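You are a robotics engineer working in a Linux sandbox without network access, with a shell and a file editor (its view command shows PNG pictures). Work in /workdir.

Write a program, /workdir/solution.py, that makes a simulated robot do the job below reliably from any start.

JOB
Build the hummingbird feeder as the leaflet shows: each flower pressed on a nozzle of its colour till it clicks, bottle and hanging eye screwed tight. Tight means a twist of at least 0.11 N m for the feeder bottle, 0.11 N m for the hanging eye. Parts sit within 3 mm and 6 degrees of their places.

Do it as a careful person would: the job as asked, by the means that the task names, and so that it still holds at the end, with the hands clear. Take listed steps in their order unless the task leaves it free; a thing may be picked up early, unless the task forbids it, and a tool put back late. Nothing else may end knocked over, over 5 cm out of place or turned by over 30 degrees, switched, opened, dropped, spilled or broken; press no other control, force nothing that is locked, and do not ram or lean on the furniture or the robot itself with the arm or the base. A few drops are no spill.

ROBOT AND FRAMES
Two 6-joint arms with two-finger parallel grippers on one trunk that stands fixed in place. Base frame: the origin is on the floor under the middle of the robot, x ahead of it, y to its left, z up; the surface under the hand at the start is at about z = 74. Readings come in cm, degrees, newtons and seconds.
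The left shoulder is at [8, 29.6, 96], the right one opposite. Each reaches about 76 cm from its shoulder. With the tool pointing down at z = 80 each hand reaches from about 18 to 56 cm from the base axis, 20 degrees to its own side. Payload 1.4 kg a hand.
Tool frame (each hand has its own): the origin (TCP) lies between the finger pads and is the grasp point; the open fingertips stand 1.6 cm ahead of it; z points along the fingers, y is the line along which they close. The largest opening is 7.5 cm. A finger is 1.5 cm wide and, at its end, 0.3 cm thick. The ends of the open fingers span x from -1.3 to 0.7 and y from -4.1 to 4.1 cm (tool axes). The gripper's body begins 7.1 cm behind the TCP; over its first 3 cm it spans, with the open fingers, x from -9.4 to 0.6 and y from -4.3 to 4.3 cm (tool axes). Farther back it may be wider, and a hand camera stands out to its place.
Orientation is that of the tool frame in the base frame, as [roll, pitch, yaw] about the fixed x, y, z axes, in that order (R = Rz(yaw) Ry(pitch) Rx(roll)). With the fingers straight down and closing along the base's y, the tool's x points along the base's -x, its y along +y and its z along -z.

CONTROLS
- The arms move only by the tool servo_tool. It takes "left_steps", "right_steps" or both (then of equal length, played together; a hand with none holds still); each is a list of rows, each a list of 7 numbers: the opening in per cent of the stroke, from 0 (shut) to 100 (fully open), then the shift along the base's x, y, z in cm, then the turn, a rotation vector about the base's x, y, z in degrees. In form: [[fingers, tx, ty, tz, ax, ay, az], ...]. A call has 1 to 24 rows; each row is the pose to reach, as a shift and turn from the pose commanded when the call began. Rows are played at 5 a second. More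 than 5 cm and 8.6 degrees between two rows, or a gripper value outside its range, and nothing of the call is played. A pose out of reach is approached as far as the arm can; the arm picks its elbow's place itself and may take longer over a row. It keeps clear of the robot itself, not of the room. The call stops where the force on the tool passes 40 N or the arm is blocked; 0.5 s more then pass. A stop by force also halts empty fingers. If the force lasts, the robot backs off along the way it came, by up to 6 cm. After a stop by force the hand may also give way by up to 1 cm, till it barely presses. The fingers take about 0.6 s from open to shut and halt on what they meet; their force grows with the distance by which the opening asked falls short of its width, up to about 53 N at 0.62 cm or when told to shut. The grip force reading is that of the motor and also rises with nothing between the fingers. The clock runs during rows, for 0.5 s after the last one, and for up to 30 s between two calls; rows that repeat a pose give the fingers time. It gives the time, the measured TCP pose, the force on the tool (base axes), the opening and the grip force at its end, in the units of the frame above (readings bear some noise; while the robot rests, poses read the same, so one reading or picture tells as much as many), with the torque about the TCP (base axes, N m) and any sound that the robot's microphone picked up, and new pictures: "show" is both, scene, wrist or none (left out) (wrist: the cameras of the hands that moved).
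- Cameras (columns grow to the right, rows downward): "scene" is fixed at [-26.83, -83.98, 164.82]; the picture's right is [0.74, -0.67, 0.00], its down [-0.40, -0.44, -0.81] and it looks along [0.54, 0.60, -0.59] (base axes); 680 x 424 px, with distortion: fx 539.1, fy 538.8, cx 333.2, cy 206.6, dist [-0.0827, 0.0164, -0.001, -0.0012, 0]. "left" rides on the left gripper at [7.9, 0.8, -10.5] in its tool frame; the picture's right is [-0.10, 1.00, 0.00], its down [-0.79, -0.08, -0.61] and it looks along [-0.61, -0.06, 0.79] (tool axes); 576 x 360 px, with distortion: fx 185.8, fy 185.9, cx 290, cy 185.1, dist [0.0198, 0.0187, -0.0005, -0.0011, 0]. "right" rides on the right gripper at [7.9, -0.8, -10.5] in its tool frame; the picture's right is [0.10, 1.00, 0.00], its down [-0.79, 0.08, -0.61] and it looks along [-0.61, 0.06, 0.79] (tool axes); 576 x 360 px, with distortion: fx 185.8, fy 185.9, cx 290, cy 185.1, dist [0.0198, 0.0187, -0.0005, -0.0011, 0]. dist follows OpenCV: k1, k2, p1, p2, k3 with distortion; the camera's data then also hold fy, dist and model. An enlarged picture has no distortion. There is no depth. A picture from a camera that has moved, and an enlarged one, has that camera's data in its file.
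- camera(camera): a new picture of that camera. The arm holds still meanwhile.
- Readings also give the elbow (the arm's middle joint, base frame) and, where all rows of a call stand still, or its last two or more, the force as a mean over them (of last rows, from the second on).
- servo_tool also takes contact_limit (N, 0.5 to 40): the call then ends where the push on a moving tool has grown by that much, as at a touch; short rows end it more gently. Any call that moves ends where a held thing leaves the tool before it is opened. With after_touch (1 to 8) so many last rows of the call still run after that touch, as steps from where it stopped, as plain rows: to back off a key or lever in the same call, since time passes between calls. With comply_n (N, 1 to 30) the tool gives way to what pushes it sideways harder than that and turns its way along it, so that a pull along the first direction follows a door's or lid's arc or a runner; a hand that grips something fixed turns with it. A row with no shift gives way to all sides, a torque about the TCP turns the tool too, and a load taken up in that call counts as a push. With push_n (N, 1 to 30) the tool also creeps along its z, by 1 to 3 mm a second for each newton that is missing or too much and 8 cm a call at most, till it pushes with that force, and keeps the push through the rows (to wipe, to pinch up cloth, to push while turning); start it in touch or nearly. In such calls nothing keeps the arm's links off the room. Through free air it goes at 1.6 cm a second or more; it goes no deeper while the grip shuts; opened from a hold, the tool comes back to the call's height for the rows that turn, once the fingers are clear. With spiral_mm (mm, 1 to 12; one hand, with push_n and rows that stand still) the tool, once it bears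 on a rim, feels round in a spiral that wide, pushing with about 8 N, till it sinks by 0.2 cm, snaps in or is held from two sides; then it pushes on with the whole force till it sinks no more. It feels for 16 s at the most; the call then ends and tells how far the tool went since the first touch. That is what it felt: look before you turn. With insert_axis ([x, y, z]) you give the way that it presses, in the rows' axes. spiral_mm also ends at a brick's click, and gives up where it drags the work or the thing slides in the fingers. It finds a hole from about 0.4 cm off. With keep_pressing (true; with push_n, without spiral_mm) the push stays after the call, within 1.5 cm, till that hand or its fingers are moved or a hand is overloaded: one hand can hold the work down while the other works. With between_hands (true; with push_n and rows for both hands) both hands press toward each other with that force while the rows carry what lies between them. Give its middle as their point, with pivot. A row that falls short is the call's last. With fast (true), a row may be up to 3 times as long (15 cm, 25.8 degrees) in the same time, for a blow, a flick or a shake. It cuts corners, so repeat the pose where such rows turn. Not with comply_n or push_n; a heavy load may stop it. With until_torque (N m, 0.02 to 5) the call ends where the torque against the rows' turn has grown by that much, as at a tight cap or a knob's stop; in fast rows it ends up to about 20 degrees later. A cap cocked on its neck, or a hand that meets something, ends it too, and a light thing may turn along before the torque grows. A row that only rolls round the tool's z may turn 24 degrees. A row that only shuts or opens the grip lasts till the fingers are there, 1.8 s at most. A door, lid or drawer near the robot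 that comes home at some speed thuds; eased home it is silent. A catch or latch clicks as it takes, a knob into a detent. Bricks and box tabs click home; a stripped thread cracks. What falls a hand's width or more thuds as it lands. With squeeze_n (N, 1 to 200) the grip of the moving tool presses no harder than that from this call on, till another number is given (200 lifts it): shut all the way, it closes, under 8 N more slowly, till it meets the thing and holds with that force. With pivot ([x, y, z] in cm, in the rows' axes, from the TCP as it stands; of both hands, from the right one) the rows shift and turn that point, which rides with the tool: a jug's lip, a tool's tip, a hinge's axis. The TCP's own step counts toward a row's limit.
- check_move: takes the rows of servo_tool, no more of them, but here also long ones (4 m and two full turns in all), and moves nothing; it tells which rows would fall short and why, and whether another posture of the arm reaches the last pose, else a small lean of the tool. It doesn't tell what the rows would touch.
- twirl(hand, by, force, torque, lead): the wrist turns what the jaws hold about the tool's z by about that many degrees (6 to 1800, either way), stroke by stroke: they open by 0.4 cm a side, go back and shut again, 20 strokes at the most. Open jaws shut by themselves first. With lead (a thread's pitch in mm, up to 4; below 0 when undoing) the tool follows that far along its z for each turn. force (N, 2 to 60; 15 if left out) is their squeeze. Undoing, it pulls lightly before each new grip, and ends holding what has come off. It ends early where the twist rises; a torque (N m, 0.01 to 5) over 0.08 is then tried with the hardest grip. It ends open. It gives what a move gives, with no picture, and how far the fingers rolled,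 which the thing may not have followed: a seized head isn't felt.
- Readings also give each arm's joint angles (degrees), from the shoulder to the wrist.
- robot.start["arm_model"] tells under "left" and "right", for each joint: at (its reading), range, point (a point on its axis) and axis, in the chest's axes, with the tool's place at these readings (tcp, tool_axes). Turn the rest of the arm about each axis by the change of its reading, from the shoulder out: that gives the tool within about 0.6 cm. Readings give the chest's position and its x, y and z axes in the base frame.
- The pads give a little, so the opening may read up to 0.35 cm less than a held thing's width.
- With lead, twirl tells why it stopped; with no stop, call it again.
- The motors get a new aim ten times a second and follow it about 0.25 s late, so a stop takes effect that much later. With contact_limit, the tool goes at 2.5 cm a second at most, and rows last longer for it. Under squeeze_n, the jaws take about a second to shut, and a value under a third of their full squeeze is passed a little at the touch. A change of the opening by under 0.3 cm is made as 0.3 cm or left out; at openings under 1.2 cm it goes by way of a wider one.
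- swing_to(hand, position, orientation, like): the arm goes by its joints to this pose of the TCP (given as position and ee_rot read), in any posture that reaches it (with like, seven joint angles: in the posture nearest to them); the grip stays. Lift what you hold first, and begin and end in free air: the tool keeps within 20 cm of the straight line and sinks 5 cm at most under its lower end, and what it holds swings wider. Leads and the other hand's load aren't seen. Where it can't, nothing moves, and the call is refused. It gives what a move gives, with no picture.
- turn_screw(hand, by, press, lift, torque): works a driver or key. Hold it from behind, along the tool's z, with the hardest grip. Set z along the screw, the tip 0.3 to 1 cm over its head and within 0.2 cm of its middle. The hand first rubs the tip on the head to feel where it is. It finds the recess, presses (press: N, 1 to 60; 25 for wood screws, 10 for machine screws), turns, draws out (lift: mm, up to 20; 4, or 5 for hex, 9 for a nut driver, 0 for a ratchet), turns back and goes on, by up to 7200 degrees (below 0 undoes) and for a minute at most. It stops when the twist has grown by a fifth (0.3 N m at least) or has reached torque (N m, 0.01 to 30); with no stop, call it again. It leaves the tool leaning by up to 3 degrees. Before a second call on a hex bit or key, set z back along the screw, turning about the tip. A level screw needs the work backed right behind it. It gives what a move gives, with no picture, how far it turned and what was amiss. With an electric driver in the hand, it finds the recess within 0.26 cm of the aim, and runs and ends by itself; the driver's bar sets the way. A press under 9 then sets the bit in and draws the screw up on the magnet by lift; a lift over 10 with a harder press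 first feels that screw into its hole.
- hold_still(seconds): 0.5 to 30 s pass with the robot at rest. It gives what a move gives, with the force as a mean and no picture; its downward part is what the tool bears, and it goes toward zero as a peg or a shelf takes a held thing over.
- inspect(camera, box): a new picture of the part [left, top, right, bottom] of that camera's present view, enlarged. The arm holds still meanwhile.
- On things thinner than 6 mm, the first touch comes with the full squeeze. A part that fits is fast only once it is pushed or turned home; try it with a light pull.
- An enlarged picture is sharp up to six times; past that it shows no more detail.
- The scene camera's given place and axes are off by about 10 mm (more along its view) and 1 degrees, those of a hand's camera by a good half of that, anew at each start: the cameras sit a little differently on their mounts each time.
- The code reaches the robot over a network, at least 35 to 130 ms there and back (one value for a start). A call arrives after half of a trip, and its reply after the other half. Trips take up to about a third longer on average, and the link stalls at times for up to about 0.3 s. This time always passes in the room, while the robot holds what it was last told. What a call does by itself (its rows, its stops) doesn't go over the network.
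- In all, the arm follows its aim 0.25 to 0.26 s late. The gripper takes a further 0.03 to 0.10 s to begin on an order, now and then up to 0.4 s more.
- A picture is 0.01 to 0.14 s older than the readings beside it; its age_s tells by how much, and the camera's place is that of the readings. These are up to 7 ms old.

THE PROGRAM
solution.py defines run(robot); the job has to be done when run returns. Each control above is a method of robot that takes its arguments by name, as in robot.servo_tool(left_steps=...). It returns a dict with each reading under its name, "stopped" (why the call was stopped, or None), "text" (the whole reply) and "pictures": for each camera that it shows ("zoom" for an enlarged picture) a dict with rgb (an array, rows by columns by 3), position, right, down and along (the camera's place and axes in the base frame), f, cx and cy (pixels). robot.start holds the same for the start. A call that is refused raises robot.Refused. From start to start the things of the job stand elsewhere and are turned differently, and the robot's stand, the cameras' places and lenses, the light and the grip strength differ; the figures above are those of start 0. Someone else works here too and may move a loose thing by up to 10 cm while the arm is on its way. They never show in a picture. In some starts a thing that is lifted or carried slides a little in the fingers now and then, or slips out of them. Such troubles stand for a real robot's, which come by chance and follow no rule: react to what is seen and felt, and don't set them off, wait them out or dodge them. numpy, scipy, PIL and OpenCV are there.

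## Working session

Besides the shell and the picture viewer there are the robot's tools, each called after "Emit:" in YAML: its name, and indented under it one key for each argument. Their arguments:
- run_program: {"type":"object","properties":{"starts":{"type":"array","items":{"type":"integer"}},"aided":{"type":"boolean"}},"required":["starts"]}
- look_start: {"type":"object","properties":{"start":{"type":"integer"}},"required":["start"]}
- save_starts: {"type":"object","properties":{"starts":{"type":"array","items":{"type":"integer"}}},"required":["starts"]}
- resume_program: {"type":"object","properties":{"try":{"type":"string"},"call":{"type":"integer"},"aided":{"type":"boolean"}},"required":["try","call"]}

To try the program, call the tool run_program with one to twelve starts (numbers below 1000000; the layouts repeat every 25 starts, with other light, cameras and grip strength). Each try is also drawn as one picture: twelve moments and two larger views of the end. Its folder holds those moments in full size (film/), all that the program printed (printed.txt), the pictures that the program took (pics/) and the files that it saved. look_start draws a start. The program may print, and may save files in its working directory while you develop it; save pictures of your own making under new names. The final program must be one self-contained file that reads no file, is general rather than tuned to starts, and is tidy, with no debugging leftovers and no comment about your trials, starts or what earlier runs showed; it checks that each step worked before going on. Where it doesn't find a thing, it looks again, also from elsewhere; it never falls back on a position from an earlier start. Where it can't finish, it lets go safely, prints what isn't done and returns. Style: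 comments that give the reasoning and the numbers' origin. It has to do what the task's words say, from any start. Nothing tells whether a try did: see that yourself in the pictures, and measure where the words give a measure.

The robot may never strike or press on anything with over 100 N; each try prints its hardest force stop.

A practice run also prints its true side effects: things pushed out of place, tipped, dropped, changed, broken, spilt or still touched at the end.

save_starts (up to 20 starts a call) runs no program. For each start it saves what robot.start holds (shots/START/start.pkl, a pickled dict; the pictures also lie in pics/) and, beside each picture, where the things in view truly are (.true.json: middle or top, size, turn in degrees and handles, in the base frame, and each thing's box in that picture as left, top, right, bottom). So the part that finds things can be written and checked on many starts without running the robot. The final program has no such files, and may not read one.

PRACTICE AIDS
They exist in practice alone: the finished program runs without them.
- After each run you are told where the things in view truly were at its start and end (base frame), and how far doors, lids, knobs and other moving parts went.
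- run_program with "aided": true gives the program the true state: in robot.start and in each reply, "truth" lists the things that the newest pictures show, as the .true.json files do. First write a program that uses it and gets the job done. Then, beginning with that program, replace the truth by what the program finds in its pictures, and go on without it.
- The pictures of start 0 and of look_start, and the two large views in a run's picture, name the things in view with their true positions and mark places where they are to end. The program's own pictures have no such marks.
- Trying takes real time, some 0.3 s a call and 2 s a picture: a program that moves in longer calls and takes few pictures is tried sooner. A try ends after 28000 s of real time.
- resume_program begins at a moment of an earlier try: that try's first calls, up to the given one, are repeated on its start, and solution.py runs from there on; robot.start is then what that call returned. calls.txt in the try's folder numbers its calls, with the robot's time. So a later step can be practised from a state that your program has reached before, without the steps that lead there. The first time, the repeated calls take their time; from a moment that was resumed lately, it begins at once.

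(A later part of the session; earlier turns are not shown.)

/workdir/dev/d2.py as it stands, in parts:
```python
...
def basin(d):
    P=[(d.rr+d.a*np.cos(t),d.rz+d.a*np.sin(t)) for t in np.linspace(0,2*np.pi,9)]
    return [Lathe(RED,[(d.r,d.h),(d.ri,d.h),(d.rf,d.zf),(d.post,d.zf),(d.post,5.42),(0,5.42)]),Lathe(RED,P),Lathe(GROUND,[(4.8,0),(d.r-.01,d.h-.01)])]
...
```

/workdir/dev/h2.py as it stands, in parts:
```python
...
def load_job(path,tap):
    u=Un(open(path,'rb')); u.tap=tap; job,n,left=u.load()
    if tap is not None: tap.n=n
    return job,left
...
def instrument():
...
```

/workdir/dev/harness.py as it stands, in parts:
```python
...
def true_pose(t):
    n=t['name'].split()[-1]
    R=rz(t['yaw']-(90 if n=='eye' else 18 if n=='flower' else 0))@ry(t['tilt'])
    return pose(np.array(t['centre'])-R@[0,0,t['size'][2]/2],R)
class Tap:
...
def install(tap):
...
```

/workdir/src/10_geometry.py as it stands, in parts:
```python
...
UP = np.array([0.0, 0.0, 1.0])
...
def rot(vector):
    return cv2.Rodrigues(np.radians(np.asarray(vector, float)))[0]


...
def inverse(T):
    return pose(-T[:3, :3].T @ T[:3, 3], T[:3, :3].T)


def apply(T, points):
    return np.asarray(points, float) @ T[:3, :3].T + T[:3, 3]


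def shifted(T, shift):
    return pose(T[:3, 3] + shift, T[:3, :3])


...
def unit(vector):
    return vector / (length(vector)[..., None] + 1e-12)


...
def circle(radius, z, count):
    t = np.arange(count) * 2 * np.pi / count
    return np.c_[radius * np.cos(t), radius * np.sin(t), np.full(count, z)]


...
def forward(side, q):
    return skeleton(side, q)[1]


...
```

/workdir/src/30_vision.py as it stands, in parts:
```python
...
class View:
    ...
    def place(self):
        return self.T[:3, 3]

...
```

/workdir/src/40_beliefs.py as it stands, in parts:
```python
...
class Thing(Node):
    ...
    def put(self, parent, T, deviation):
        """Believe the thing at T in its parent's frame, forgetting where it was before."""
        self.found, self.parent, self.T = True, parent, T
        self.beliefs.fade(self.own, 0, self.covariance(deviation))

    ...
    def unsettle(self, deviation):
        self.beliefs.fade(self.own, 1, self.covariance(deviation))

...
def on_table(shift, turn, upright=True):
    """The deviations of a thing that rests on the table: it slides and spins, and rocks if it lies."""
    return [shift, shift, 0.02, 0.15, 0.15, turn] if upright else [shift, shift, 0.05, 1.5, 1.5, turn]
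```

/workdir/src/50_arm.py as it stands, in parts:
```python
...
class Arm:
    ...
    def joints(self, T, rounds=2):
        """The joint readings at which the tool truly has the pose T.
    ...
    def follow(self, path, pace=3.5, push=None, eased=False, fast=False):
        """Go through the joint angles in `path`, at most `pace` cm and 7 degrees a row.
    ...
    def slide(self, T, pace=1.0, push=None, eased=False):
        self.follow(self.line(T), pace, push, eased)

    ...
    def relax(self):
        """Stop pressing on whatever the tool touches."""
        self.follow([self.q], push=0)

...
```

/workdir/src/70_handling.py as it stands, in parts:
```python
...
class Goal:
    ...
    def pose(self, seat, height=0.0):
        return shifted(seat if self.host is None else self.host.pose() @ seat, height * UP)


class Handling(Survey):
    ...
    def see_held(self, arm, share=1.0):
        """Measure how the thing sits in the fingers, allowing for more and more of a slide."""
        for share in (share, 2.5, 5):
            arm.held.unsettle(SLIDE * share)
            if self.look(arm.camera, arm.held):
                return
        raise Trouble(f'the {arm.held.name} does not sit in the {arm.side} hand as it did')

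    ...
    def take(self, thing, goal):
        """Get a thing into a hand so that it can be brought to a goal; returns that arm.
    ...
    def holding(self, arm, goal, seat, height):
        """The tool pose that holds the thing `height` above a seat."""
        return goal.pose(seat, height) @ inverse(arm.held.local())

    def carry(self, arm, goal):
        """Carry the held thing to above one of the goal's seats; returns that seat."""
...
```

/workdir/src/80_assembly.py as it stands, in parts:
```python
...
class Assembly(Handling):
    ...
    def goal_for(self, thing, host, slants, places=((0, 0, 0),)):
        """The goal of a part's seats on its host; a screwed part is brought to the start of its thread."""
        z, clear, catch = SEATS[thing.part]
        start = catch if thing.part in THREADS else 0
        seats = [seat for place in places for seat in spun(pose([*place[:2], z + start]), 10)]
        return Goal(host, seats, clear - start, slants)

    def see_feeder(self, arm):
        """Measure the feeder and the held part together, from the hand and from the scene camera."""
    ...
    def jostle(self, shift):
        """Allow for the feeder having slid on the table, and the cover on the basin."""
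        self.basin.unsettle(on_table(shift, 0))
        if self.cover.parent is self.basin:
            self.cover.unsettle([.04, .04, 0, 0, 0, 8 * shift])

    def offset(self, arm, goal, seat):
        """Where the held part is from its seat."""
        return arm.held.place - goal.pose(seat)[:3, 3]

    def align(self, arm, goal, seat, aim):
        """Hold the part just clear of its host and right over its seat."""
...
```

```bash
cd /workdir; dev/lg 034_start104 "hood\|ant cup\|basin\|bottle" 190 | sed -n '/STEP hanging/,/\[616\] touch_on/p' | grep -v "flower\|cover"
```

```text
STEP hanging eye call 553 clock 847.6
  [553] pick right hanging eye slant69 tilt38 at[ 43 -47  76]
   route [4.5 2.  2.  0. ] 0.2 (19, [[31, -4, 99], [39, -9, 97], [45, -21, 92], [45, -35, 87]])
   [554] r n20 at[ 43.42 -44.1   84.64] off[0.09 0.06 0.6 ] F[-4.0, -1.0, 1.5] T[0.09, 0.0, 0.05] g4.05  
      fit[555] right hanging eye n83 q0.76 s0.9 d[ 0.1   0.04 -0.06  0.04 -0.07  0.03] sd[0.14 0.14 0.14] -> [0.03 0.03 0.14]
   [556] r n3 at[ 43.57 -45.68  79.51] off[0.58 0.06 0.71] F[0.1, 1.1, 1.5] T[0.06, 0.02, -0.04] g4.05  
      fit[557] right hanging eye n243 q0.67 s2.3 d[ 0.06 -0.09 -0.25  0.08 -0.14  0.28] sd[0.1  0.1  0.13] -> [0.01 0.01 0.06]
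   [558] r n8 at[ 43.14 -45.48  79.11] off[0.25 0.29 0.39] F[-3.7, 0.9, 1.6] T[0.04, -0.02, 0.02] g4.05  
   [559] r n8 at[ 43.4  -45.46  79.35] off[0.49 0.35 0.56] F[0.0, 1.2, 1.8] T[0.06, 0.0, -0.02] g4.05  
   [560] r n8 at[ 43.28 -45.42  79.27] off[0.39 0.42 0.47] F[0.2, 0.2, 1.8] T[0.08, 0.04, -0.03] g4.05  
   [561] r n8 at[ 43.34 -45.55  79.29] off[0.46 0.29 0.48] F[0.7, 0.8, 0.9] T[0.06, 0.0, -0.04] g4.05  
   [562] r n8 at[ 42.99 -46.52  76.1 ] off[0.41 0.39 0.49] F[1.0, 0.8, 0.9] T[0.04, -0.01, -0.05] g4.05  
   [563] r n3 at[ 42.97 -46.57  76.03] off[0.39 0.33 0.42] F[-0.1, 0.6, 2.3] T[0.19, 0.06, -0.03] g2.52 {'squeeze_n': 40} 
  [563] close_on right hanging eye slant69 tilt38 at[ 43 -47  76] gap 2.52
   [564] r n6 at[ 43.28 -45.75  79.32] off[-0.42 -0.28 -0.8 ] F[-2.3, -0.3, -1.6] T[0.01, -0.05, 0.02] g2.52  
      fit[565] right hanging eye n164 q0.55 s3.1 d[ 0.01 -0.18 -0.15 14.02 -5.76 -0.9 ] sd[0.09 0.18 0.19] -> [0.01 0.01 0.09]
   route [4.5 2.  2.  0. ] 0.2 (25, [[44, -43, 81], [46, -35, 85], [44, -26, 90], [41, -17, 94], [36, -10, 98]])
   [567] r n26 at[29.24 -7.55 98.05] off[ 0.37 -0.12  0.21] F[2.6, 2.5, 2.7] T[-0.1, -0.02, 0.01] g2.52  
  [567] carry right  q[ 47 -24 135  14  -8  -3] tilt54 slid[  0.05  -0.05   0.21   1.4  -14.95   2.17]
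      fit[568] right hanging eye n134 q0.56 s0.8 d[-0.   -0.04 -0.02 -1.05 -0.34  0.18] sd[0.15 0.13 0.16] -> [0.06 0.06 0.02]
      fit[569] right hanging eye n55 q0.59 s0.3 d[ 0.02  0.    0.    0.07 -0.04  0.12] sd[0.08 0.08 0.04] -> [0.08 0.07 0.03]
      fit[570] scene hanging eye n30 q0.29 s0.9 d[-0.07 -0.03  0.   -0.35  0.52  0.08] sd[0.09 0.27 0.14] -> [0.04 0.26 0.13]
   [571] r n7 at[29.08 -7.81 96.18] off[ 0.14 -0.31  0.23] F[-0.1, -0.7, 2.7] T[-0.04, 0.05, 0.0] g2.52  
   [572] r n8 at[29.06 -7.58 96.3 ] off[ 0.06 -0.17  0.12] F[0.0, -1.8, 1.8] T[-0.07, 0.01, 0.04] g2.52  
   [573] r n8 at[29.03 -7.54 96.27] off[-0.   -0.16 -0.03] F[-0.5, -2.6, 0.2] T[0.0, 0.03, 0.06] g2.52  
   [574] r n7 at[29.16 -7.51 96.6 ] off[ 0.11 -0.14  0.24] F[1.2, -0.1, 1.2] T[-0.09, 0.05, 0.05] g2.52  
      fit[575] right hanging eye n140 q0.56 s0.2 d[-0.01 -0.   -0.   -0.09 -0.01  0.07] sd[0.08 0.07 0.05] -> [0.05 0.05 0.01]
      fit[576] right hanging eye n54 q0.61 s0.3 d[ 0.02  0.    0.    0.03 -0.05  0.06] sd[0.07 0.06 0.04] -> [0.07 0.06 0.02]
      fit[577] scene hanging eye n33 q0.23 s0.7 d[-0.05 -0.01 -0.01 -0.17  0.27  0.02] sd[0.08 0.26 0.14] -> [0.04 0.26 0.14]
   [578] r n6 at[29.03 -7.39 96.82] off[-0.   -0.01  0.45] F[0.2, -1.2, 1.6] T[-0.03, 0.04, 0.05] g2.52  
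   [579] r n6 at[29.11 -7.48 96.62] off[ 0.07 -0.1   0.27] F[0.6, -0.3, 2.3] T[-0.05, 0.06, 0.01] g2.52  
      fit[580] right hanging eye n140 q0.52 s0.2 d[-0.01 -0.   -0.   -0.07 -0.01 -0.02] sd[0.07 0.06 0.04] -> [0.05 0.04 0.01]
      fit[581] right hanging eye n54 q0.62 s0.3 d[ 0.01  0.    0.    0.03 -0.01  0.06] sd[0.07 0.06 0.04] -> [0.06 0.06 0.02]
      fit[582] scene hanging eye n32 q0.20 s0.9 d[-0.06 -0.03 -0.01 -0.16  0.27 -0.03] sd[0.07 0.26 0.14] -> [0.04 0.25 0.14]
  [582] align right    off[0.04 0.06 0.62] err[ 0.46  0.1  -0.21] tilt11
   [583] r n9 at[29.31 -7.46 95.91] off[0.11 0.13 0.62] F[-0.9, 0.4, 2.6] T[-0.1, 0.04, -0.04] g2.52  
   [584] r n6 at[29.35 -7.38 95.85] off[0.16 0.21 0.84] F[-0.8, -0.6, 3.4] T[-0.1, 0.03, -0.02] g2.52  
   [585] r n11 at[29.27 -7.54 96.77] off[-0.13  0.01 -0.62] F[0.4, 1.1, -2.7] T[0.02, -0.03, -0.03] g2.52  
      fit[586] right hanging eye n54 q0.55 s0.4 d[ 0.02  0.    0.01  0.01 -0.03  0.04] sd[0.07 0.06 0.04] -> [0.06 0.06 0.03]
      fit[587] scene hanging eye n32 q0.15 s1.0 d[-0.07 -0.03 -0.02 -0.16  0.29 -0.  ] sd[0.07 0.27 0.14] -> [0.04 0.26 0.14]
  [587] touch_on right    False off[0.26 0.04 0.79] F[0.4, 1.1, -2.7] err[ 0.48  0.17 -0.25] tilt11
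   [588] r n2 at[28.94 -7.59 96.82] off[ 0.01 -0.11 -0.63] F[1.2, -0.1, -2.2] T[0.04, -0.02, 0.06] g2.52  
      fit[589] right hanging eye n138 q0.62 s0.4 d[ 0.01  0.02  0.02 -0.05 -0.31 -0.36] sd[0.14 0.12 0.15] -> [0.06 0.05 0.01]
      fit[590] right hanging eye n52 q0.55 s0.3 d[ 0.02  0.   -0.    0.04 -0.03  0.09] sd[0.08 0.07 0.04] -> [0.08 0.07 0.03]
      fit[591] scene hanging eye n33 q0.23 s0.6 d[-0.05 -0.04 -0.01 -0.21  0.31 -0.12] sd[0.09 0.26 0.14] -> [0.05 0.26 0.14]
   [592] r n7 at[29.15 -7.63 96.56] off[ 0.19 -0.14  0.33] F[1.0, -1.5, 1.5] T[-0.05, 0.06, 0.07] g2.52  
   [593] r n8 at[29.19 -7.58 96.66] off[ 0.22 -0.1   0.4 ] F[0.7, -1.0, 1.8] T[-0.08, 0.06, 0.04] g2.52  
   [594] r n8 at[29.14 -7.54 96.73] off[ 0.17 -0.05  0.48] F[0.8, -0.3, 1.5] T[-0.08, 0.02, 0.07] g2.52  
      fit[595] right hanging eye n129 q0.54 s0.2 d[-0.01 -0.01  0.   -0.06 -0.03 -0.13] sd[0.08 0.07 0.05] -> [0.05 0.05 0.01]
      fit[596] right hanging eye n51 q0.54 s0.2 d[ 0.01  0.   -0.    0.03 -0.03  0.04] sd[0.07 0.06 0.04] -> [0.07 0.06 0.03]
      fit[597] scene hanging eye n33 q0.31 s0.8 d[-0.06 -0.04 -0.01 -0.24  0.32 -0.1 ] sd[0.08 0.26 0.14] -> [0.04 0.25 0.14]
  [597] align right    off[0.08 0.04 0.7 ] err[ 0.53  0.17 -0.24] tilt12
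   [598] r n9 at[29.15 -7.44 95.89] off[0.2  0.07 0.72] F[-0.3, -1.2, 2.7] T[-0.11, 0.06, 0.07] g2.52  
   [599] r n6 at[29.22 -7.34 95.84] off[0.28 0.17 0.93] F[0.6, -1.5, 3.5] T[-0.08, 0.07, 0.02] g2.52  
   [600] r n11 at[29.06 -7.49 96.98] off[-0.05 -0.24 -0.54] F[0.6, -0.2, -2.4] T[0.03, -0.05, 0.06] g2.52  
      fit[601] right hanging eye n52 q0.57 s0.2 d[ 0.01  0.   -0.    0.02 -0.02  0.06] sd[0.07 0.06 0.04] -> [0.07 0.06 0.03]
      fit[602] scene hanging eye n33 q0.23 s0.7 d[-0.05 -0.02 -0.01 -0.14  0.16 -0.19] sd[0.08 0.27 0.14] -> [0.05 0.26 0.14]
  [602] touch_on right    False off[0.03 0.16 1.  ] F[0.6, -0.2, -2.4] err[ 0.55  0.17 -0.33] tilt11
   [603] r n2 at[29.03 -7.73 97.03] off[-0.13 -0.04 -0.53] F[1.4, 1.9, -2.3] T[0.09, -0.07, -0.04] g2.52  
      fit[604] right hanging eye n176 q0.47 s4.1 d[ 0.03  0.13  0.12 -5.29  7.96 -1.48] sd[0.14 0.12 0.15] -> [0.06 0.05 0.01]
      fit[605] right hanging eye n79 q0.44 s0.6 d[-0.01 -0.   -0.02 -0.12  0.29 -0.06] sd[0.08 0.07 0.04] -> [0.07 0.06 0.02]
      fit[606] scene hanging eye n26 q0.33 s0.6 d[-0.05 -0.03 -0.   -0.12  0.07 -0.15] sd[0.08 0.26 0.14] -> [0.05 0.26 0.14]
   [607] r n7 at[29.35 -7.7  96.35] off[ 0.16 -0.12  0.55] F[0.4, -0.6, 2.0] T[-0.03, -0.01, 0.05] g2.52  
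   [608] r n8 at[29.35 -7.54 96.33] off[0.08 0.01 0.46] F[0.2, -0.7, 0.9] T[-0.06, 0.06, 0.08] g2.52  
      fit[609] right hanging eye n175 q0.64 s1.8 d[-0.02  0.   -0.   -1.21  1.19 -0.61] sd[0.08 0.07 0.05] -> [0.04 0.04 0.01]
      fit[610] right hanging eye n78 q0.63 s0.4 d[ 0.01 -0.01 -0.01 -0.04  0.09 -0.02] sd[0.06 0.06 0.04] -> [0.06 0.05 0.03]
      fit[611] scene hanging eye n26 q0.17 s0.9 d[-0.06 -0.03 -0.03 -0.13  0.14 -0.11] sd[0.07 0.26 0.14] -> [0.04 0.26 0.14]
  [611] align right    off[0.1  0.06 0.66] err[ 0.15  0.01 -0.05] tilt2
   [612] r n9 at[29.48 -7.4  95.58] off[0.01 0.33 0.78] F[-1.7, 1.0, 4.3] T[-0.09, 0.11, -0.09] g2.5  
   [613] r n6 at[29.57 -7.33 95.57] off[0.09 0.41 1.07] F[-1.7, 0.5, 4.3] T[-0.14, 0.09, -0.08] g2.5  
   [614] r n12 at[29.11 -7.81 95.62] off[-0.54 -0.43 -1.64] F[-0.2, 1.1, -5.3] T[0.08, -0.12, 0.01] g2.48  
      fit[615] right hanging eye n55 q0.68 s0.6 d[ 0.01  0.   -0.02  0.03  0.03  0.05] sd[0.06 0.06 0.04] -> [0.06 0.05 0.03]
      fit[616] scene hanging eye n23 q0.39 s1.1 d[-0.07 -0.02 -0.04 -0.1   0.08 -0.23] sd[0.07 0.27 0.15] -> [0.04 0.26 0.14]
  [616] touch_on right    False off[-0.22 -0.22 -0.13] F[-0.2, 1.1, -5.3] err[-0.22 -0.41 -0.03] tilt0
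```

```bash
cd /workdir; dev/ov 034_start104 3 560 560 565 568 570 574 578 582 603 605
```

```text
5 
```

```bash
cd /workdir; dev/ov 034_start104 3 560 557 565 568 570 580 582 604 609 611
```

```text
9 
```

View /workdir/pics/a.png

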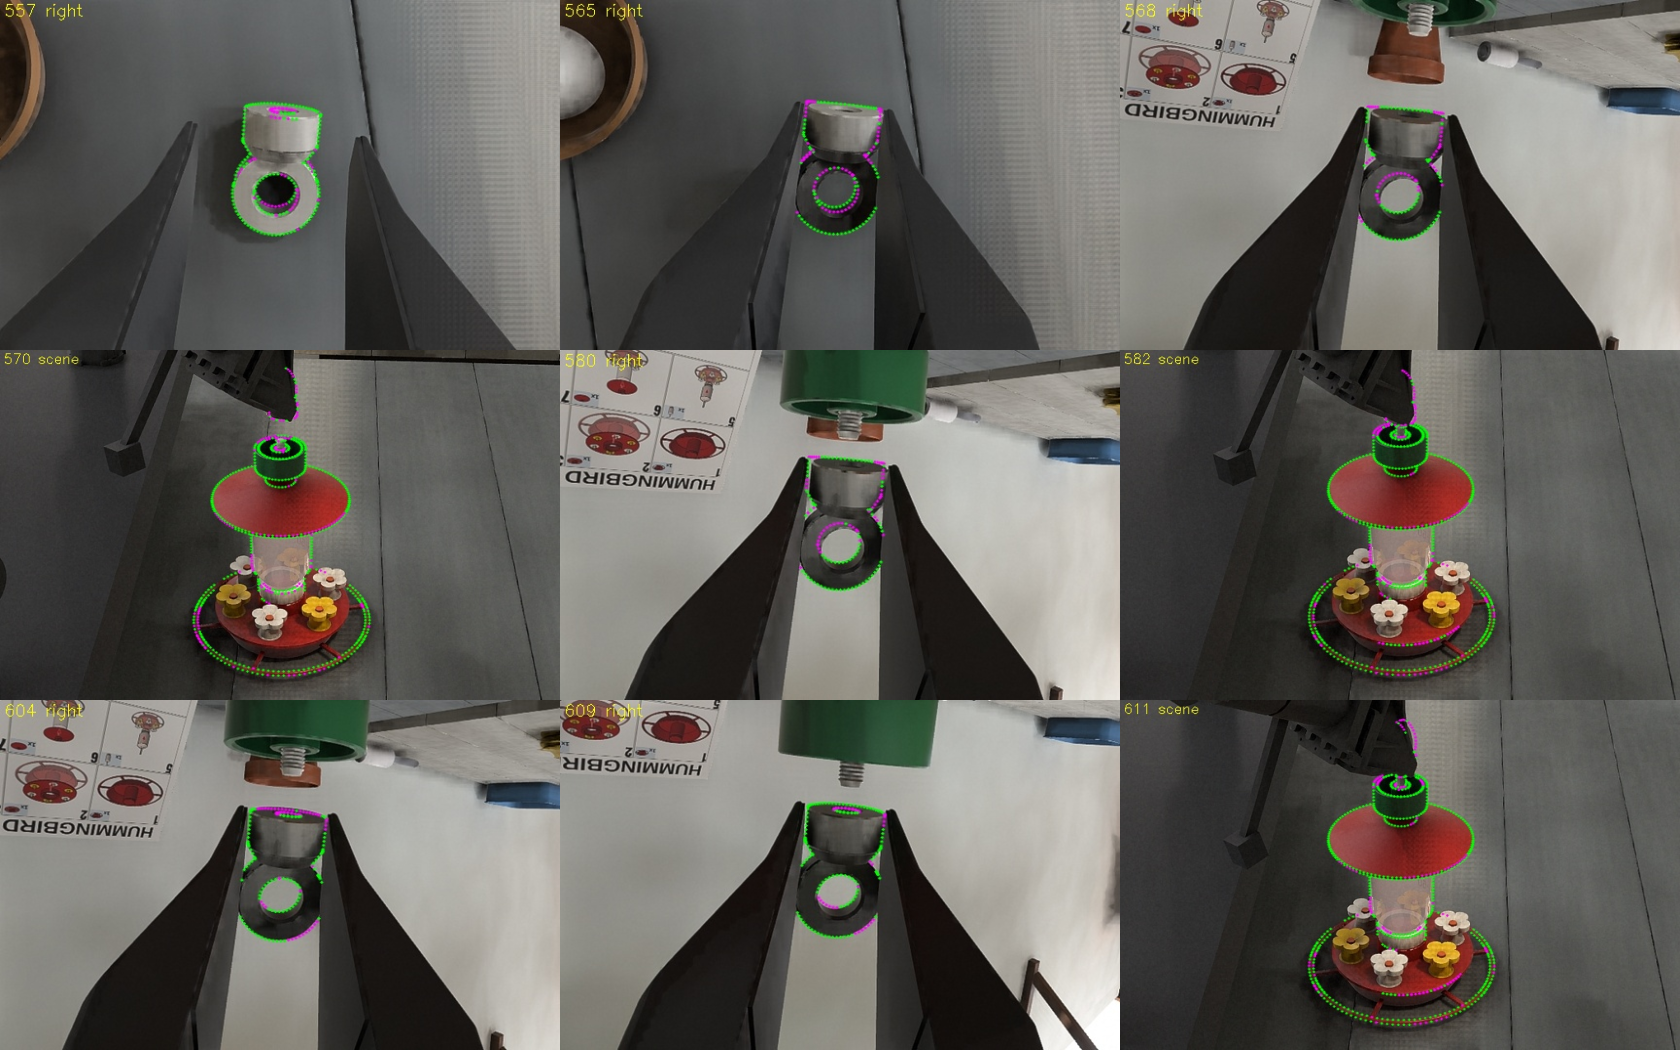

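```bash
cd /workdir; cat > dev/m2.py <<'E'
def tr(tap):
    g=lambda n:next((t for t in tap.truth if n in t['name']),None)
    e,b,s=g('eye'),g('bottle'),g('basin')
    E,B=true_pose(e),true_pose(b)
    return f"eye t{e['tilt']} bot{b['centre']} t{b['tilt']} rel{E[:3,3]-apply(B,[0,0,16.6])}"
def experiment(robot):
    tap=Tap(robot); install(tap); instrument(); VERBOSE[0]=False; TRACE[0]=False
    job,left=load_job('/workdir/runs/034_start110/cp_ant_cup.pkl',tap)
    thing=job.eye; goal=job.goal_for(thing,job.bottle,(-88,88))
    arm=job.take(thing,goal); seat0=job.carry(arm,goal)
    for off,tilt in [((0,0),0),((0,-.2),0),((0,-.45),0),((0,.3),0),((-.4,0),0),((0,-.6),0),((-.55,0),0),((0,0),6),((0,0),10),((0,0),14),((0,0),19),((0,0),0)]:
        print('TRIAL',off,tilt); aim=np.r_[off,0]
        y=(inverse(goal.host.pose())@arm.pose())[:3,1]
        seat=pose(seat0[:3,3],rot(y*tilt*-1)@seat0[:3,:3])
        print('   q',arm.joints(job.holding(arm,goal,seat,0)).round())
        job.see_held(arm); job.align(arm,goal,seat,aim); print('  T',tr(tap))
        arm.slide(shifted(job.holding(arm,goal,seat,0),aim),.25,0,eased=True); print('  T down',tr(tap))
        arm.slide(shifted(job.holding(arm,goal,seat,0),aim),.25,3,eased=True); print('  T push',tr(tap),tap.last['left_force'])
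        low=arm.pose(); arm.relax(); print('  T relax',arm.place-low[:3,3],tap.last['left_force'])
        low=arm.pose()
        for h in (.3,.5,.7,.9,1.1,1.5):
            arm.slide(shifted(low,h*UP),.4,0,eased=True); print('  T up',h,arm.place-low[:3,3],tap.last['left_force'],'lag',(forward(arm.side,arm.command)-forward(arm.side,arm.q))[2,3].round(2))
        print('  T',tr(tap))
        job.jostle(.5); job.see_feeder(arm)
E
dev/mk m2.py
```

```text
(no output)
```

Emit:
resume_program:
  try: "034_start110"
  call: 503
  aided: true

```text
start 110: the program ran to its end; ended at 1161 s after 247 calls; force stops 0; side effects: feeder eye is still touched; picture: runs/036_start110/film.png
truly, at the start (base frame, cm): feeder basin middle [34.2, 1.1, 76.7], turned -49.0 degrees; feeder cover middle [63.6, 5.3, 74.9], turned 80.0 degrees; rain hood middle [63.2, -15.2, 75.7], turned -91.0 degrees; ant cup middle [42.8, -22.2, 75.0], turned -12.0 degrees; yellow feeder flower middle [58.8, 18.0, 75.0], turned -136.0 degrees; white feeder flower middle [32.9, 17.4, 75.0], turned -37.0 degrees; yellow feeder flower middle [56.0, 31.7, 75.0], turned 20.0 degrees; white feeder flower middle [28.5, 37.0, 75.0], turned 98.0 degrees; yellow feeder flower middle [50.8, 41.0, 75.0], turned -179.0 degrees; white feeder flower middle [67.6, 35.3, 75.0], turned 25.0 degrees; feeder bottle middle [38.5, -34.3, 76.8], turned 39.0 degrees; hanging eye middle [51.7, -10.0, 74.9], turned -126.0 degrees; table football ball middle [63.6, -29.8, 76.3], turned 59.0 degrees; small wooden dish middle [63.8, -30.2, 75.4], turned -109.0 degrees
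truly, at the end (base frame, cm): feeder basin middle [30.7, -6.9, 76.7], turned -110.0 degrees; feeder cover middle [30.7, -6.9, 77.5], turned -1.0 degrees; rain hood middle [30.7, -6.9, 90.5], turned -65.0 degrees; ant cup middle [30.7, -6.9, 93.2], turned 84.0 degrees; white feeder flower middle [25.8, -6.8, 78.0], turned -113.0 degrees; yellow feeder flower middle [28.1, -11.1, 78.0], turned -72.0 degrees; yellow feeder flower middle [35.6, -6.9, 78.0], turned 139.0 degrees; white feeder flower middle [33.0, -11.1, 78.0], turned -63.0 degrees; feeder bottle middle [30.7, -6.9, 86.7], turned 0.0 degrees; hanging eye middle [30.4, -7.2, 98.4], turned -44.0 degrees; corner post middle [40.3, -84.4, 80.3], turned 0.0 degrees
  T eye t0 bot[30.7, -6.9, 86.7] t0 rel[-0.3 -0.3  1.4]
stat {'route': [4.0, 1.0], 'servo_tool': [145.0, 666.0], 'camera': [38.0, 41.0], 'fit': [398.0, 18.0], 'inspect': [64.0, 76.0]} real 814
```

```bash
cd /workdir; dev/lg 036 "^$" 130 | sed -n '/TRIAL/,$p' | grep -v align | sed 's/  T //' | cut -c1-90
```

```text
TRIAL (0, 0) 0
   q [-36.  48.  67.  76. -58.  74.]
eye t1 bot[30.3, -8.8, 86.7] t0 rel[0.12 0.03 0.7 ]
down eye t0 bot[30.3, -8.8, 86.7] t0 rel[0.  0.  0.5]
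push eye t0 bot[30.4, -8.8, 86.7] t0 rel[-0.1  0.   0. ] [5.2, -0.6, 3.6]
relax [-0.02  0.01  0.04] [-3.2, 2.3, -0.7]
up 0.3 [-0.02  0.03  0.06] [-1.2, 1.1, -2.7] lag 0.72
up 0.5 [-0.01  0.05  0.11] [-2.2, 1.0, -3.1] lag 0.88
up 0.7 [-0.02  0.14  0.19] [-0.5, 1.5, -3.5] lag 1.0
up 0.9 [-0.01  0.14  0.26] [-0.9, 1.3, -4.2] lag 1.14
up 1.1 [-0.03  0.18  0.27] [-1.0, 0.7, -4.6] lag 1.34
up 1.5 [-0.05  0.18  1.06] [-0.6, -1.0, -2.1] lag 0.95
eye t1 bot[30.7, -8.0, 86.7] t0 rel[-0.48 -0.58  0.9 ]
TRIAL (0, -0.2) 0
   q [-35.  46.  69.  75. -58.  74.]
eye t0 bot[30.7, -8.0, 86.7] t0 rel[ 0.1 -0.2  1.1]
down eye t0 bot[30.7, -8.0, 86.7] t0 rel[ 0.  -0.3  0.2]
push eye t1 bot[30.7, -8.0, 86.7] t0 rel[ 0.02 -0.27  0.  ] [-2.3, 0.9, 2.9]
relax [-0.01 -0.06  0.14] [-6.4, 3.7, -1.2]
up 0.3 [-0.05 -0.03  0.32] [-4.6, 3.0, -1.0] lag -0.28
up 0.5 [-0.03 -0.07  0.62] [2.6, 0.0, -1.3] lag 0.8
up 0.7 [-0.04 -0.07  0.7 ] [1.2, 0.2, -2.3] lag 0.92
up 0.9 [ 0.03 -0.12  1.02] [0.0, 1.0, -2.0] lag 0.8
up 1.1 [ 0.02 -0.12  1.22] [-0.6, 1.0, -2.1] lag 0.79
up 1.5 [-0.01 -0.11  1.52] [-0.5, 0.6, -2.8] lag 0.89
eye t1 bot[30.7, -8.0, 86.7] t0 rel[ 0.02 -0.47  1.6 ]
TRIAL (0, -0.45) 0
   q [-35.  46.  69.  75. -57.  74.]
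eye t1 bot[30.7, -8.0, 86.7] t0 rel[ 0.02 -0.37  0.9 ]
down eye t1 bot[30.7, -8.0, 86.7] t0 rel[ 0.02 -0.47  0.  ]
push eye t1 bot[30.7, -8.0, 86.7] t0 rel[ 0.02 -0.47  0.  ] [2.0, 0.1, 4.4]
relax [-0.1  -0.01  0.09] [-4.0, 2.3, 0.6]
up 0.3 [-0.03 -0.08  0.4 ] [-0.2, 1.1, -2.0] lag 0.86
up 0.5 [-0.06 -0.06  0.41] [0.8, -0.2, -1.8] lag 1.04
up 0.7 [-0.03 -0.08  0.76] [-0.4, 1.5, -2.7] lag 0.89
up 0.9 [-0.04 -0.08  0.89] [-0.2, 0.8, -1.2] lag 0.96
up 1.1 [-0.03 -0.1   1.11] [0.1, 0.1, -2.0] lag 0.94
up 1.5 [-0.03 -0.1   1.47] [-0.9, 2.2, -2.6] lag 0.98
eye t2 bot[30.7, -8.0, 86.7] t0 rel[-0.05 -0.65  1.5 ]
TRIAL (0, 0.3) 0
   q [-35.  46.  69.  76. -58.  74.]
eye t1 bot[30.7, -8.0, 86.7] t0 rel[0.12 0.33 0.8 ]
down eye t1 bot[30.7, -8.0, 86.7] t0 rel[0.02 0.33 0.3 ]
push eye t1 bot[30.7, -8.0, 86.7] t0 rel[0.02 0.43 0.  ] [5.2, -0.5, 2.5]
relax [-0.07  0.04  0.08] [-4.8, 3.1, -0.6]
up 0.3 [ 0.02 -0.06  0.52] [-0.9, 0.8, -1.1] lag 0.42
up 0.5 [-0.01 -0.03  0.7 ] [-1.9, 0.4, -2.0] lag 0.45
up 0.7 [ 0.   -0.05  0.87] [-2.1, 0.5, -2.4] lag 0.48
up 0.9 [ 0.02 -0.05  0.92] [0.3, -0.4, -1.8] lag 0.63
up 1.1 [ 0.03 -0.07  1.26] [4.1, -1.4, 0.5] lag 0.49
up 1.5 [ 0.01 -0.08  1.39] [2.4, -0.2, -2.5] lag 0.75
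eye t1 bot[30.7, -8.0, 86.7] t0 rel[0.02 0.33 1.4 ]
TRIAL (-0.4, 0) 0
   q [-35.  46.  69.  76. -57.  74.]
eye t0 bot[30.7, -8.0, 86.7] t0 rel[-0.3  0.1  1. ]
down eye t1 bot[30.7, -8.0, 86.7] t0 rel[-0.38  0.03  0.2 ]
push eye t1 bot[30.7, -8.0, 86.7] t0 rel[-0.38  0.03  0.  ] [1.5, 0.5, 3.6]
relax [-0.02 -0.05  0.06] [-0.7, 0.8, 1.3]
up 0.3 [-0.06 -0.03  0.15] [-2.8, 1.0, -0.3] lag -0.12
up 0.5 [-0.05 -0.08  0.48] [1.0, 0.3, -2.0] lag 0.93
up 0.7 [-0.08 -0.06  0.72] [-0.5, 0.2, -2.2] lag 0.89
up 0.9 [-0.08 -0.06  0.8 ] [0.4, 0.6, -2.4] lag 1.01
up 1.1 [-0.06 -0.07  1.08] [1.2, 0.7, -2.1] lag 0.93
up 1.5 [-0.05 -0.09  1.55] [1.5, 0.3, -1.8] lag 0.86
eye t1 bot[30.7, -8.0, 86.7] t0 rel[-0.48 -0.17  1.6 ]
TRIAL (0, -0.6) 0
   q [-35.  46.  69.  75. -58.  74.]
eye t1 bot[30.7, -8.0, 86.7] t0 rel[ 0.12 -0.47  0.9 ]
down eye t1 bot[30.7, -8.0, 86.7] t0 rel[ 0.02 -0.57  0.3 ]
push eye t1 bot[30.7, -8.0, 86.7] t0 rel[ 0.02 -0.57  0.  ] [-1.2, 1.1, 3.7]
relax [-0.06 -0.    0.11] [-6.4, 3.0, -0.9]
up 0.3 [-0.04 -0.04  0.29] [1.9, -0.7, -1.5] lag 0.94
up 0.5 [-0.09 -0.    0.44] [-0.1, -0.2, -2.3] lag 0.99
up 0.7 [-0.04 -0.05  0.72] [1.1, -0.1, -1.5] lag 0.9
up 0.9 [-0.05 -0.04  0.93] [-2.0, 1.5, -2.9] lag 0.89
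up 1.1 [-0.04 -0.07  1.12] [0.3, 0.2, -1.5] lag 0.9
up 1.5 [-0.05 -0.06  1.45] [0.6, 0.5, -1.6] lag 0.97
eye t2 bot[30.7, -8.0, 86.7] t0 rel[-0.05 -0.65  1.5 ]
TRIAL (-0.55, 0) 0
   q [-35.  46.  69.  75. -58.  74.]
eye t0 bot[30.7, -8.0, 86.7] t0 rel[-0.5  0.1  0.9]
down eye t1 bot[30.7, -8.0, 86.7] t0 rel[-0.58  0.03  0.1 ]
push eye t1 bot[30.7, -8.0, 86.7] t0 rel[-0.58  0.03  0.  ] [0.2, 0.3, 3.9]
relax [-0.07 -0.1   0.1 ] [0.1, 1.0, 1.6]
up 0.3 [ 0.01 -0.07  0.16] [-4.8, 3.4, -0.4] lag -0.17
up 0.5 [ 0.04 -0.1   0.63] [2.3, -0.2, -1.0] lag 0.8
up 0.7 [ 0.02 -0.1   0.76] [-0.4, 1.1, -3.0] lag 0.87
up 0.9 [ 0.03 -0.12  1.  ] [0.3, 0.8, -2.0] lag 0.83
up 1.1 [ 0.04 -0.15  1.21] [2.1, -1.2, -1.7] lag 0.82
up 1.5 [-0.03 -0.11  1.54] [0.4, 0.6, -1.8] lag 0.89
eye t2 bot[30.7, -8.0, 86.7] t0 rel[-0.65 -0.25  1.6 ]
TRIAL (0, 0) 6
   q [-36.  44.  69.  74. -52.  77.]
eye t6 bot[30.7, -8.0, 86.7] t0 rel[0.05 0.15 0.81]
down eye t6 bot[30.7, -7.9, 86.7] t0 rel[ 0.05 -0.05  0.11]
push eye t5 bot[30.7, -8.0, 86.7] t0 rel[0.02 0.03 0.11] [2.0, 0.5, 3.7]
relax [-0.02 -0.01  0.08] [-6.8, 4.3, -2.0]
up 0.3 [ 0.05 -0.07  0.58] [5.4, -1.8, 0.0] lag 0.65
up 0.5 [ 0.05 -0.07  0.52] [1.7, 0.0, -2.0] lag 0.91
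up 0.7 [ 0.01 -0.04  0.64] [1.7, -0.7, -1.2] lag 0.99
up 0.9 [-0.03 -0.04  1.01] [-0.3, 0.6, -1.7] lag 0.81
up 1.1 [-0.04 -0.06  1.12] [-0.1, 0.6, -2.6] lag 0.9
up 1.5 [-0.02 -0.07  1.55] [0.1, 1.7, -1.5] lag 0.87
eye t5 bot[30.8, -7.9, 86.7] t0 rel[-0.18 -0.27  1.61]
TRIAL (0, 0) 10
   q [-36.  42.  69.  73. -48.  79.]
eye t10 bot[30.8, -7.9, 86.7] t0 rel[0.04 0.05 0.83]
down eye t1 bot[30.5, -7.8, 86.8] t1 rel[-0.02 -0.18 -0.1 ]
push eye t1 bot[30.5, -7.8, 86.8] t1 rel[-0.12 -0.18 -0.1 ] [-3.7, 3.0, 3.8]
relax [-0.09  0.02  0.  ] [-1.1, 2.1, 1.2]
up 0.3 [-0.01  0.04  0.12] [2.2, -1.1, -3.2] lag 1.06
up 0.5 [-0.03  0.05  0.13] [2.0, 0.3, -2.3] lag 1.25
up 0.7 [-0.04  0.09  0.23] [-2.6, 0.4, -4.4] lag 1.35
up 0.9 [-0.1   0.16  0.36] [-2.0, 1.8, -2.8] lag 1.42
up 1.1 [-0.03  0.04  0.71] [0.0, 0.8, -2.5] lag 1.27
up 1.5 [-0.05  0.04  1.14] [1.0, 0.7, -2.3] lag 1.24
eye t1 bot[30.5, -7.3, 86.7] t0 rel[-0.08 -0.68  1.  ]
TRIAL (0, 0) 14
   q [-37.  39.  72.  72. -44.  81.]
eye t14 bot[30.5, -7.3, 86.7] t0 rel[0.04 0.05 0.96]
down eye t14 bot[30.5, -7.3, 86.7] t0 rel[-0.06  0.15  0.16]
push eye t13 bot[30.5, -7.3, 86.7] t0 rel[-0.09  0.02  0.15] [-1.3, 1.2, 2.2]
relax [-0.06 -0.04  0.05] [-1.6, 0.7, 0.8]
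up 0.3 [-0.1   0.06  0.15] [-4.0, 3.9, -2.0] lag -0.19
up 0.5 [-0.08  0.04  0.36] [-5.4, 3.8, -1.9] lag -0.21
up 0.7 [-0.06  0.02  0.55] [-3.8, 3.7, -1.5] lag -0.2
up 0.9 [-0.06  0.02  0.73] [-4.6, 3.3, -2.3] lag -0.18
up 1.1 [-0.06  0.02  0.92] [-4.4, 3.3, -1.5] lag -0.17
up 1.5 [-0.05  0.01  1.27] [-3.5, 2.4, -1.6] lag -0.12
eye t13 bot[30.5, -7.3, 86.7] t0 rel[-0.19  0.02  1.45]
TRIAL (0, 0) 19
   q [-41.  35.  70.  72. -30.  87.]
eye t19 bot[30.5, -7.3, 86.7] t0 rel[0.05 0.07 0.81]
down eye t19 bot[30.5, -7.3, 86.7] t0 rel[-0.05  0.07  0.31]
push eye t19 bot[30.5, -7.3, 86.7] t0 rel[-0.05  0.07  0.11] [1.2, 0.5, 4.4]
relax [-0.09  0.03  0.09] [-1.8, 2.0, -0.5]
up 0.3 [-0.09 -0.02  0.26] [-2.5, 1.8, -0.9] lag -0.32
up 0.5 [-0.12 -0.02  0.33] [-4.5, 3.0, -1.5] lag -0.19
up 0.7 [-0.1  -0.04  0.61] [-4.5, 3.5, -2.3] lag -0.27
up 0.9 [-0.1  -0.04  0.81] [0.6, 1.3, -0.2] lag -0.27
up 1.1 [-0.12 -0.04  0.92] [-4.1, 3.3, -2.1] lag -0.18
up 1.5 [-0.11 -0.05  1.44] [-4.7, 3.7, -2.1] lag -0.3
eye t19 bot[30.5, -7.3, 86.7] t0 rel[-0.15  0.07  1.61]
TRIAL (0, 0) 0
   q [-36.  41.  72.  72. -48.  78.]
eye t0 bot[30.5, -7.3, 86.7] t0 rel[0.1 0.2 0.9]
down eye t0 bot[30.6, -7.1, 86.8] t0 rel[-0.1 -0.1 -0.1]
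push eye t0 bot[30.5, -7.2, 86.7] t0 rel[0. 0. 0.] [3.6, -0.1, 5.0]
relax [-0.03  0.01  0.03] [0.9, 1.1, 3.3]
up 0.3 [-0.01  0.08  0.08] [-4.1, 2.5, -4.4] lag 1.14
up 0.5 [-0.02  0.11  0.31] [-1.5, 1.2, -4.5] lag 1.11
up 0.7 [-0.03  0.07  0.55] [0.6, 0.0, -1.1] lag 1.07
up 0.9 [-0.04  0.06  0.77] [0.7, -0.5, -2.4] lag 1.05
up 1.1 [-0.07  0.08  1.  ] [0.4, -0.6, -1.8] lag 1.01
up 1.5 [-0.07  0.07  1.4 ] [-0.9, 1.2, -2.2] lag 1.01
eye t0 bot[30.7, -6.9, 86.7] t0 rel[-0.3 -0.3  1.4]
stat {'route': [4.0, 1.0], 'servo_tool': [145.0, 666.0], 'camera': [38.0, 41.0], 'fit': [3
```

```bash
cd /workdir; cat > dev/m3.py <<'E'
def tr(tap):
    g=lambda n:next((t for t in tap.truth if n in t['name']),None)
    e,b,s=g('eye'),g('bottle'),g('basin')
    E,B=true_pose(e),true_pose(b)
    return f"eye t{e['tilt']} bot{b['centre']} t{b['tilt']} rel{E[:3,3]-apply(B,[0,0,16.6])}"
def experiment(robot):
    tap=Tap(robot); install(tap); instrument(); VERBOSE[0]=False; TRACE[0]=False
    job,left=load_job('/workdir/runs/034_start110/cp_ant_cup.pkl',tap)
    thing=job.eye; goal=job.goal_for(thing,job.bottle,(-88,88))
    arm=job.take(thing,goal); seat0=job.carry(arm,goal)
    for off,tilt,push in [((0,0),0,2.5),((0,-.35),0,2.5),((0,.35),0,2.5),((-.4,0),0,1.5),((.35,0),0,1.5),((-.75,0),0,2.5),((.5,.5),0,2.5),((0,0),6,2.5),((0,0),19,2.5),((0,0),19,1.5),((0,0),0,1.5)]:
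        print('TRIAL',off,tilt,push); aim=np.r_[off,0]
        y=(inverse(goal.host.pose())@arm.pose())[:3,1]
        seat=pose(seat0[:3,3],rot(y*tilt*-1)@seat0[:3,:3])
        job.see_held(arm); job.align(arm,goal,seat,aim)
        T=shifted(job.holding(arm,goal,seat,-.1),aim)
        arm.slide(T,.25,push,eased=True); print('  T push',tr(tap),tap.last['left_force'])
        T=arm.pose()
        arm.follow([arm.joints(shifted(T,p)) for p in [*circle(.25,0,8),[.25,0,0],[0,0,0]]],.3,push); print('  T rub',tr(tap),tap.last['left_force'])
        side=unit(T[:3,1]*[1,1,0]); side*=np.sign(side@(job.site-job.basin.place))
        arm.slide(shifted(T,.9*side),.3,push,eased=True); print('  T side',tr(tap),tap.last['left_force'],arm.place-T[:3,3])
        stand=job.basin.pose(); job.basin.unsettle([.5,.5,.1,1,1,0]); job.see_feeder(arm); print('  T seen',job.offset(arm,goal,seat))
        arm.relax(); print('  T relax',tr(tap))
        arm.slide(shifted(arm.pose(),2*UP),.4,0,eased=True)
        job.basin.put(None,pose(np.r_[job.basin.place[:2],stand[2,3]],stand[:3,:3]),on_table(.6,0)); job.see_feeder(arm)
E
dev/mk m3.py
```

```text
(no output)
```

Emit:
resume_program:
  try: "034_start110"
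  call: 503
  aided: true

```text
start 110: the program ran to its end; ended at 1139 s after 215 calls; force stops 0; side effects: feeder eye is still touched; picture: runs/037_start110/film.png
truly, at the start (base frame, cm): feeder basin middle [34.2, 1.1, 76.7], turned -49.0 degrees; feeder cover middle [63.6, 5.3, 74.9], turned 80.0 degrees; rain hood middle [63.2, -15.2, 75.7], turned -91.0 degrees; ant cup middle [42.8, -22.2, 75.0], turned -12.0 degrees; yellow feeder flower middle [58.8, 18.0, 75.0], turned -136.0 degrees; white feeder flower middle [32.9, 17.4, 75.0], turned -37.0 degrees; yellow feeder flower middle [56.0, 31.7, 75.0], turned 20.0 degrees; white feeder flower middle [28.5, 37.0, 75.0], turned 98.0 degrees; yellow feeder flower middle [50.8, 41.0, 75.0], turned -179.0 degrees; white feeder flower middle [67.6, 35.3, 75.0], turned 25.0 degrees; feeder bottle middle [38.5, -34.3, 76.8], turned 39.0 degrees; hanging eye middle [51.7, -10.0, 74.9], turned -126.0 degrees; table football ball middle [63.6, -29.8, 76.3], turned 59.0 degrees; small wooden dish middle [63.8, -30.2, 75.4], turned -109.0 degrees
truly, at the end (base frame, cm): feeder basin middle [29.9, -5.5, 77.7], turned -109.0 degrees; feeder cover middle [29.9, -5.5, 78.5], turned 0.0 degrees; rain hood middle [29.9, -5.9, 91.5], turned -68.0 degrees; ant cup middle [30.1, -6.0, 94.2], turned 93.0 degrees; white feeder flower middle [25.0, -5.6, 79.1], turned -112.0 degrees; yellow feeder flower middle [27.4, -9.8, 78.9], turned -71.0 degrees; yellow feeder flower middle [34.8, -5.5, 79.0], turned 140.0 degrees; white feeder flower middle [32.3, -9.8, 78.9], turned -62.0 degrees; feeder bottle middle [30.0, -5.8, 87.7], turned 1.0 degrees; hanging eye middle [30.1, -6.1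, 97.9], turned -35.0 degrees; corner post middle [40.3, -84.4, 80.3], turned 0.0 degrees
  T relax eye t1 bot[30.0, -6.1, 86.8] t1 rel[ 0.08 -0.08 -0.1 ]
stat {'route': [4.0, 1.0], 'servo_tool': [99.0, 823.0], 'camera': [46.0, 51.0], 'fit': [476.0, 19.0], 'inspect': [70.0, 79.0]} real 985
```

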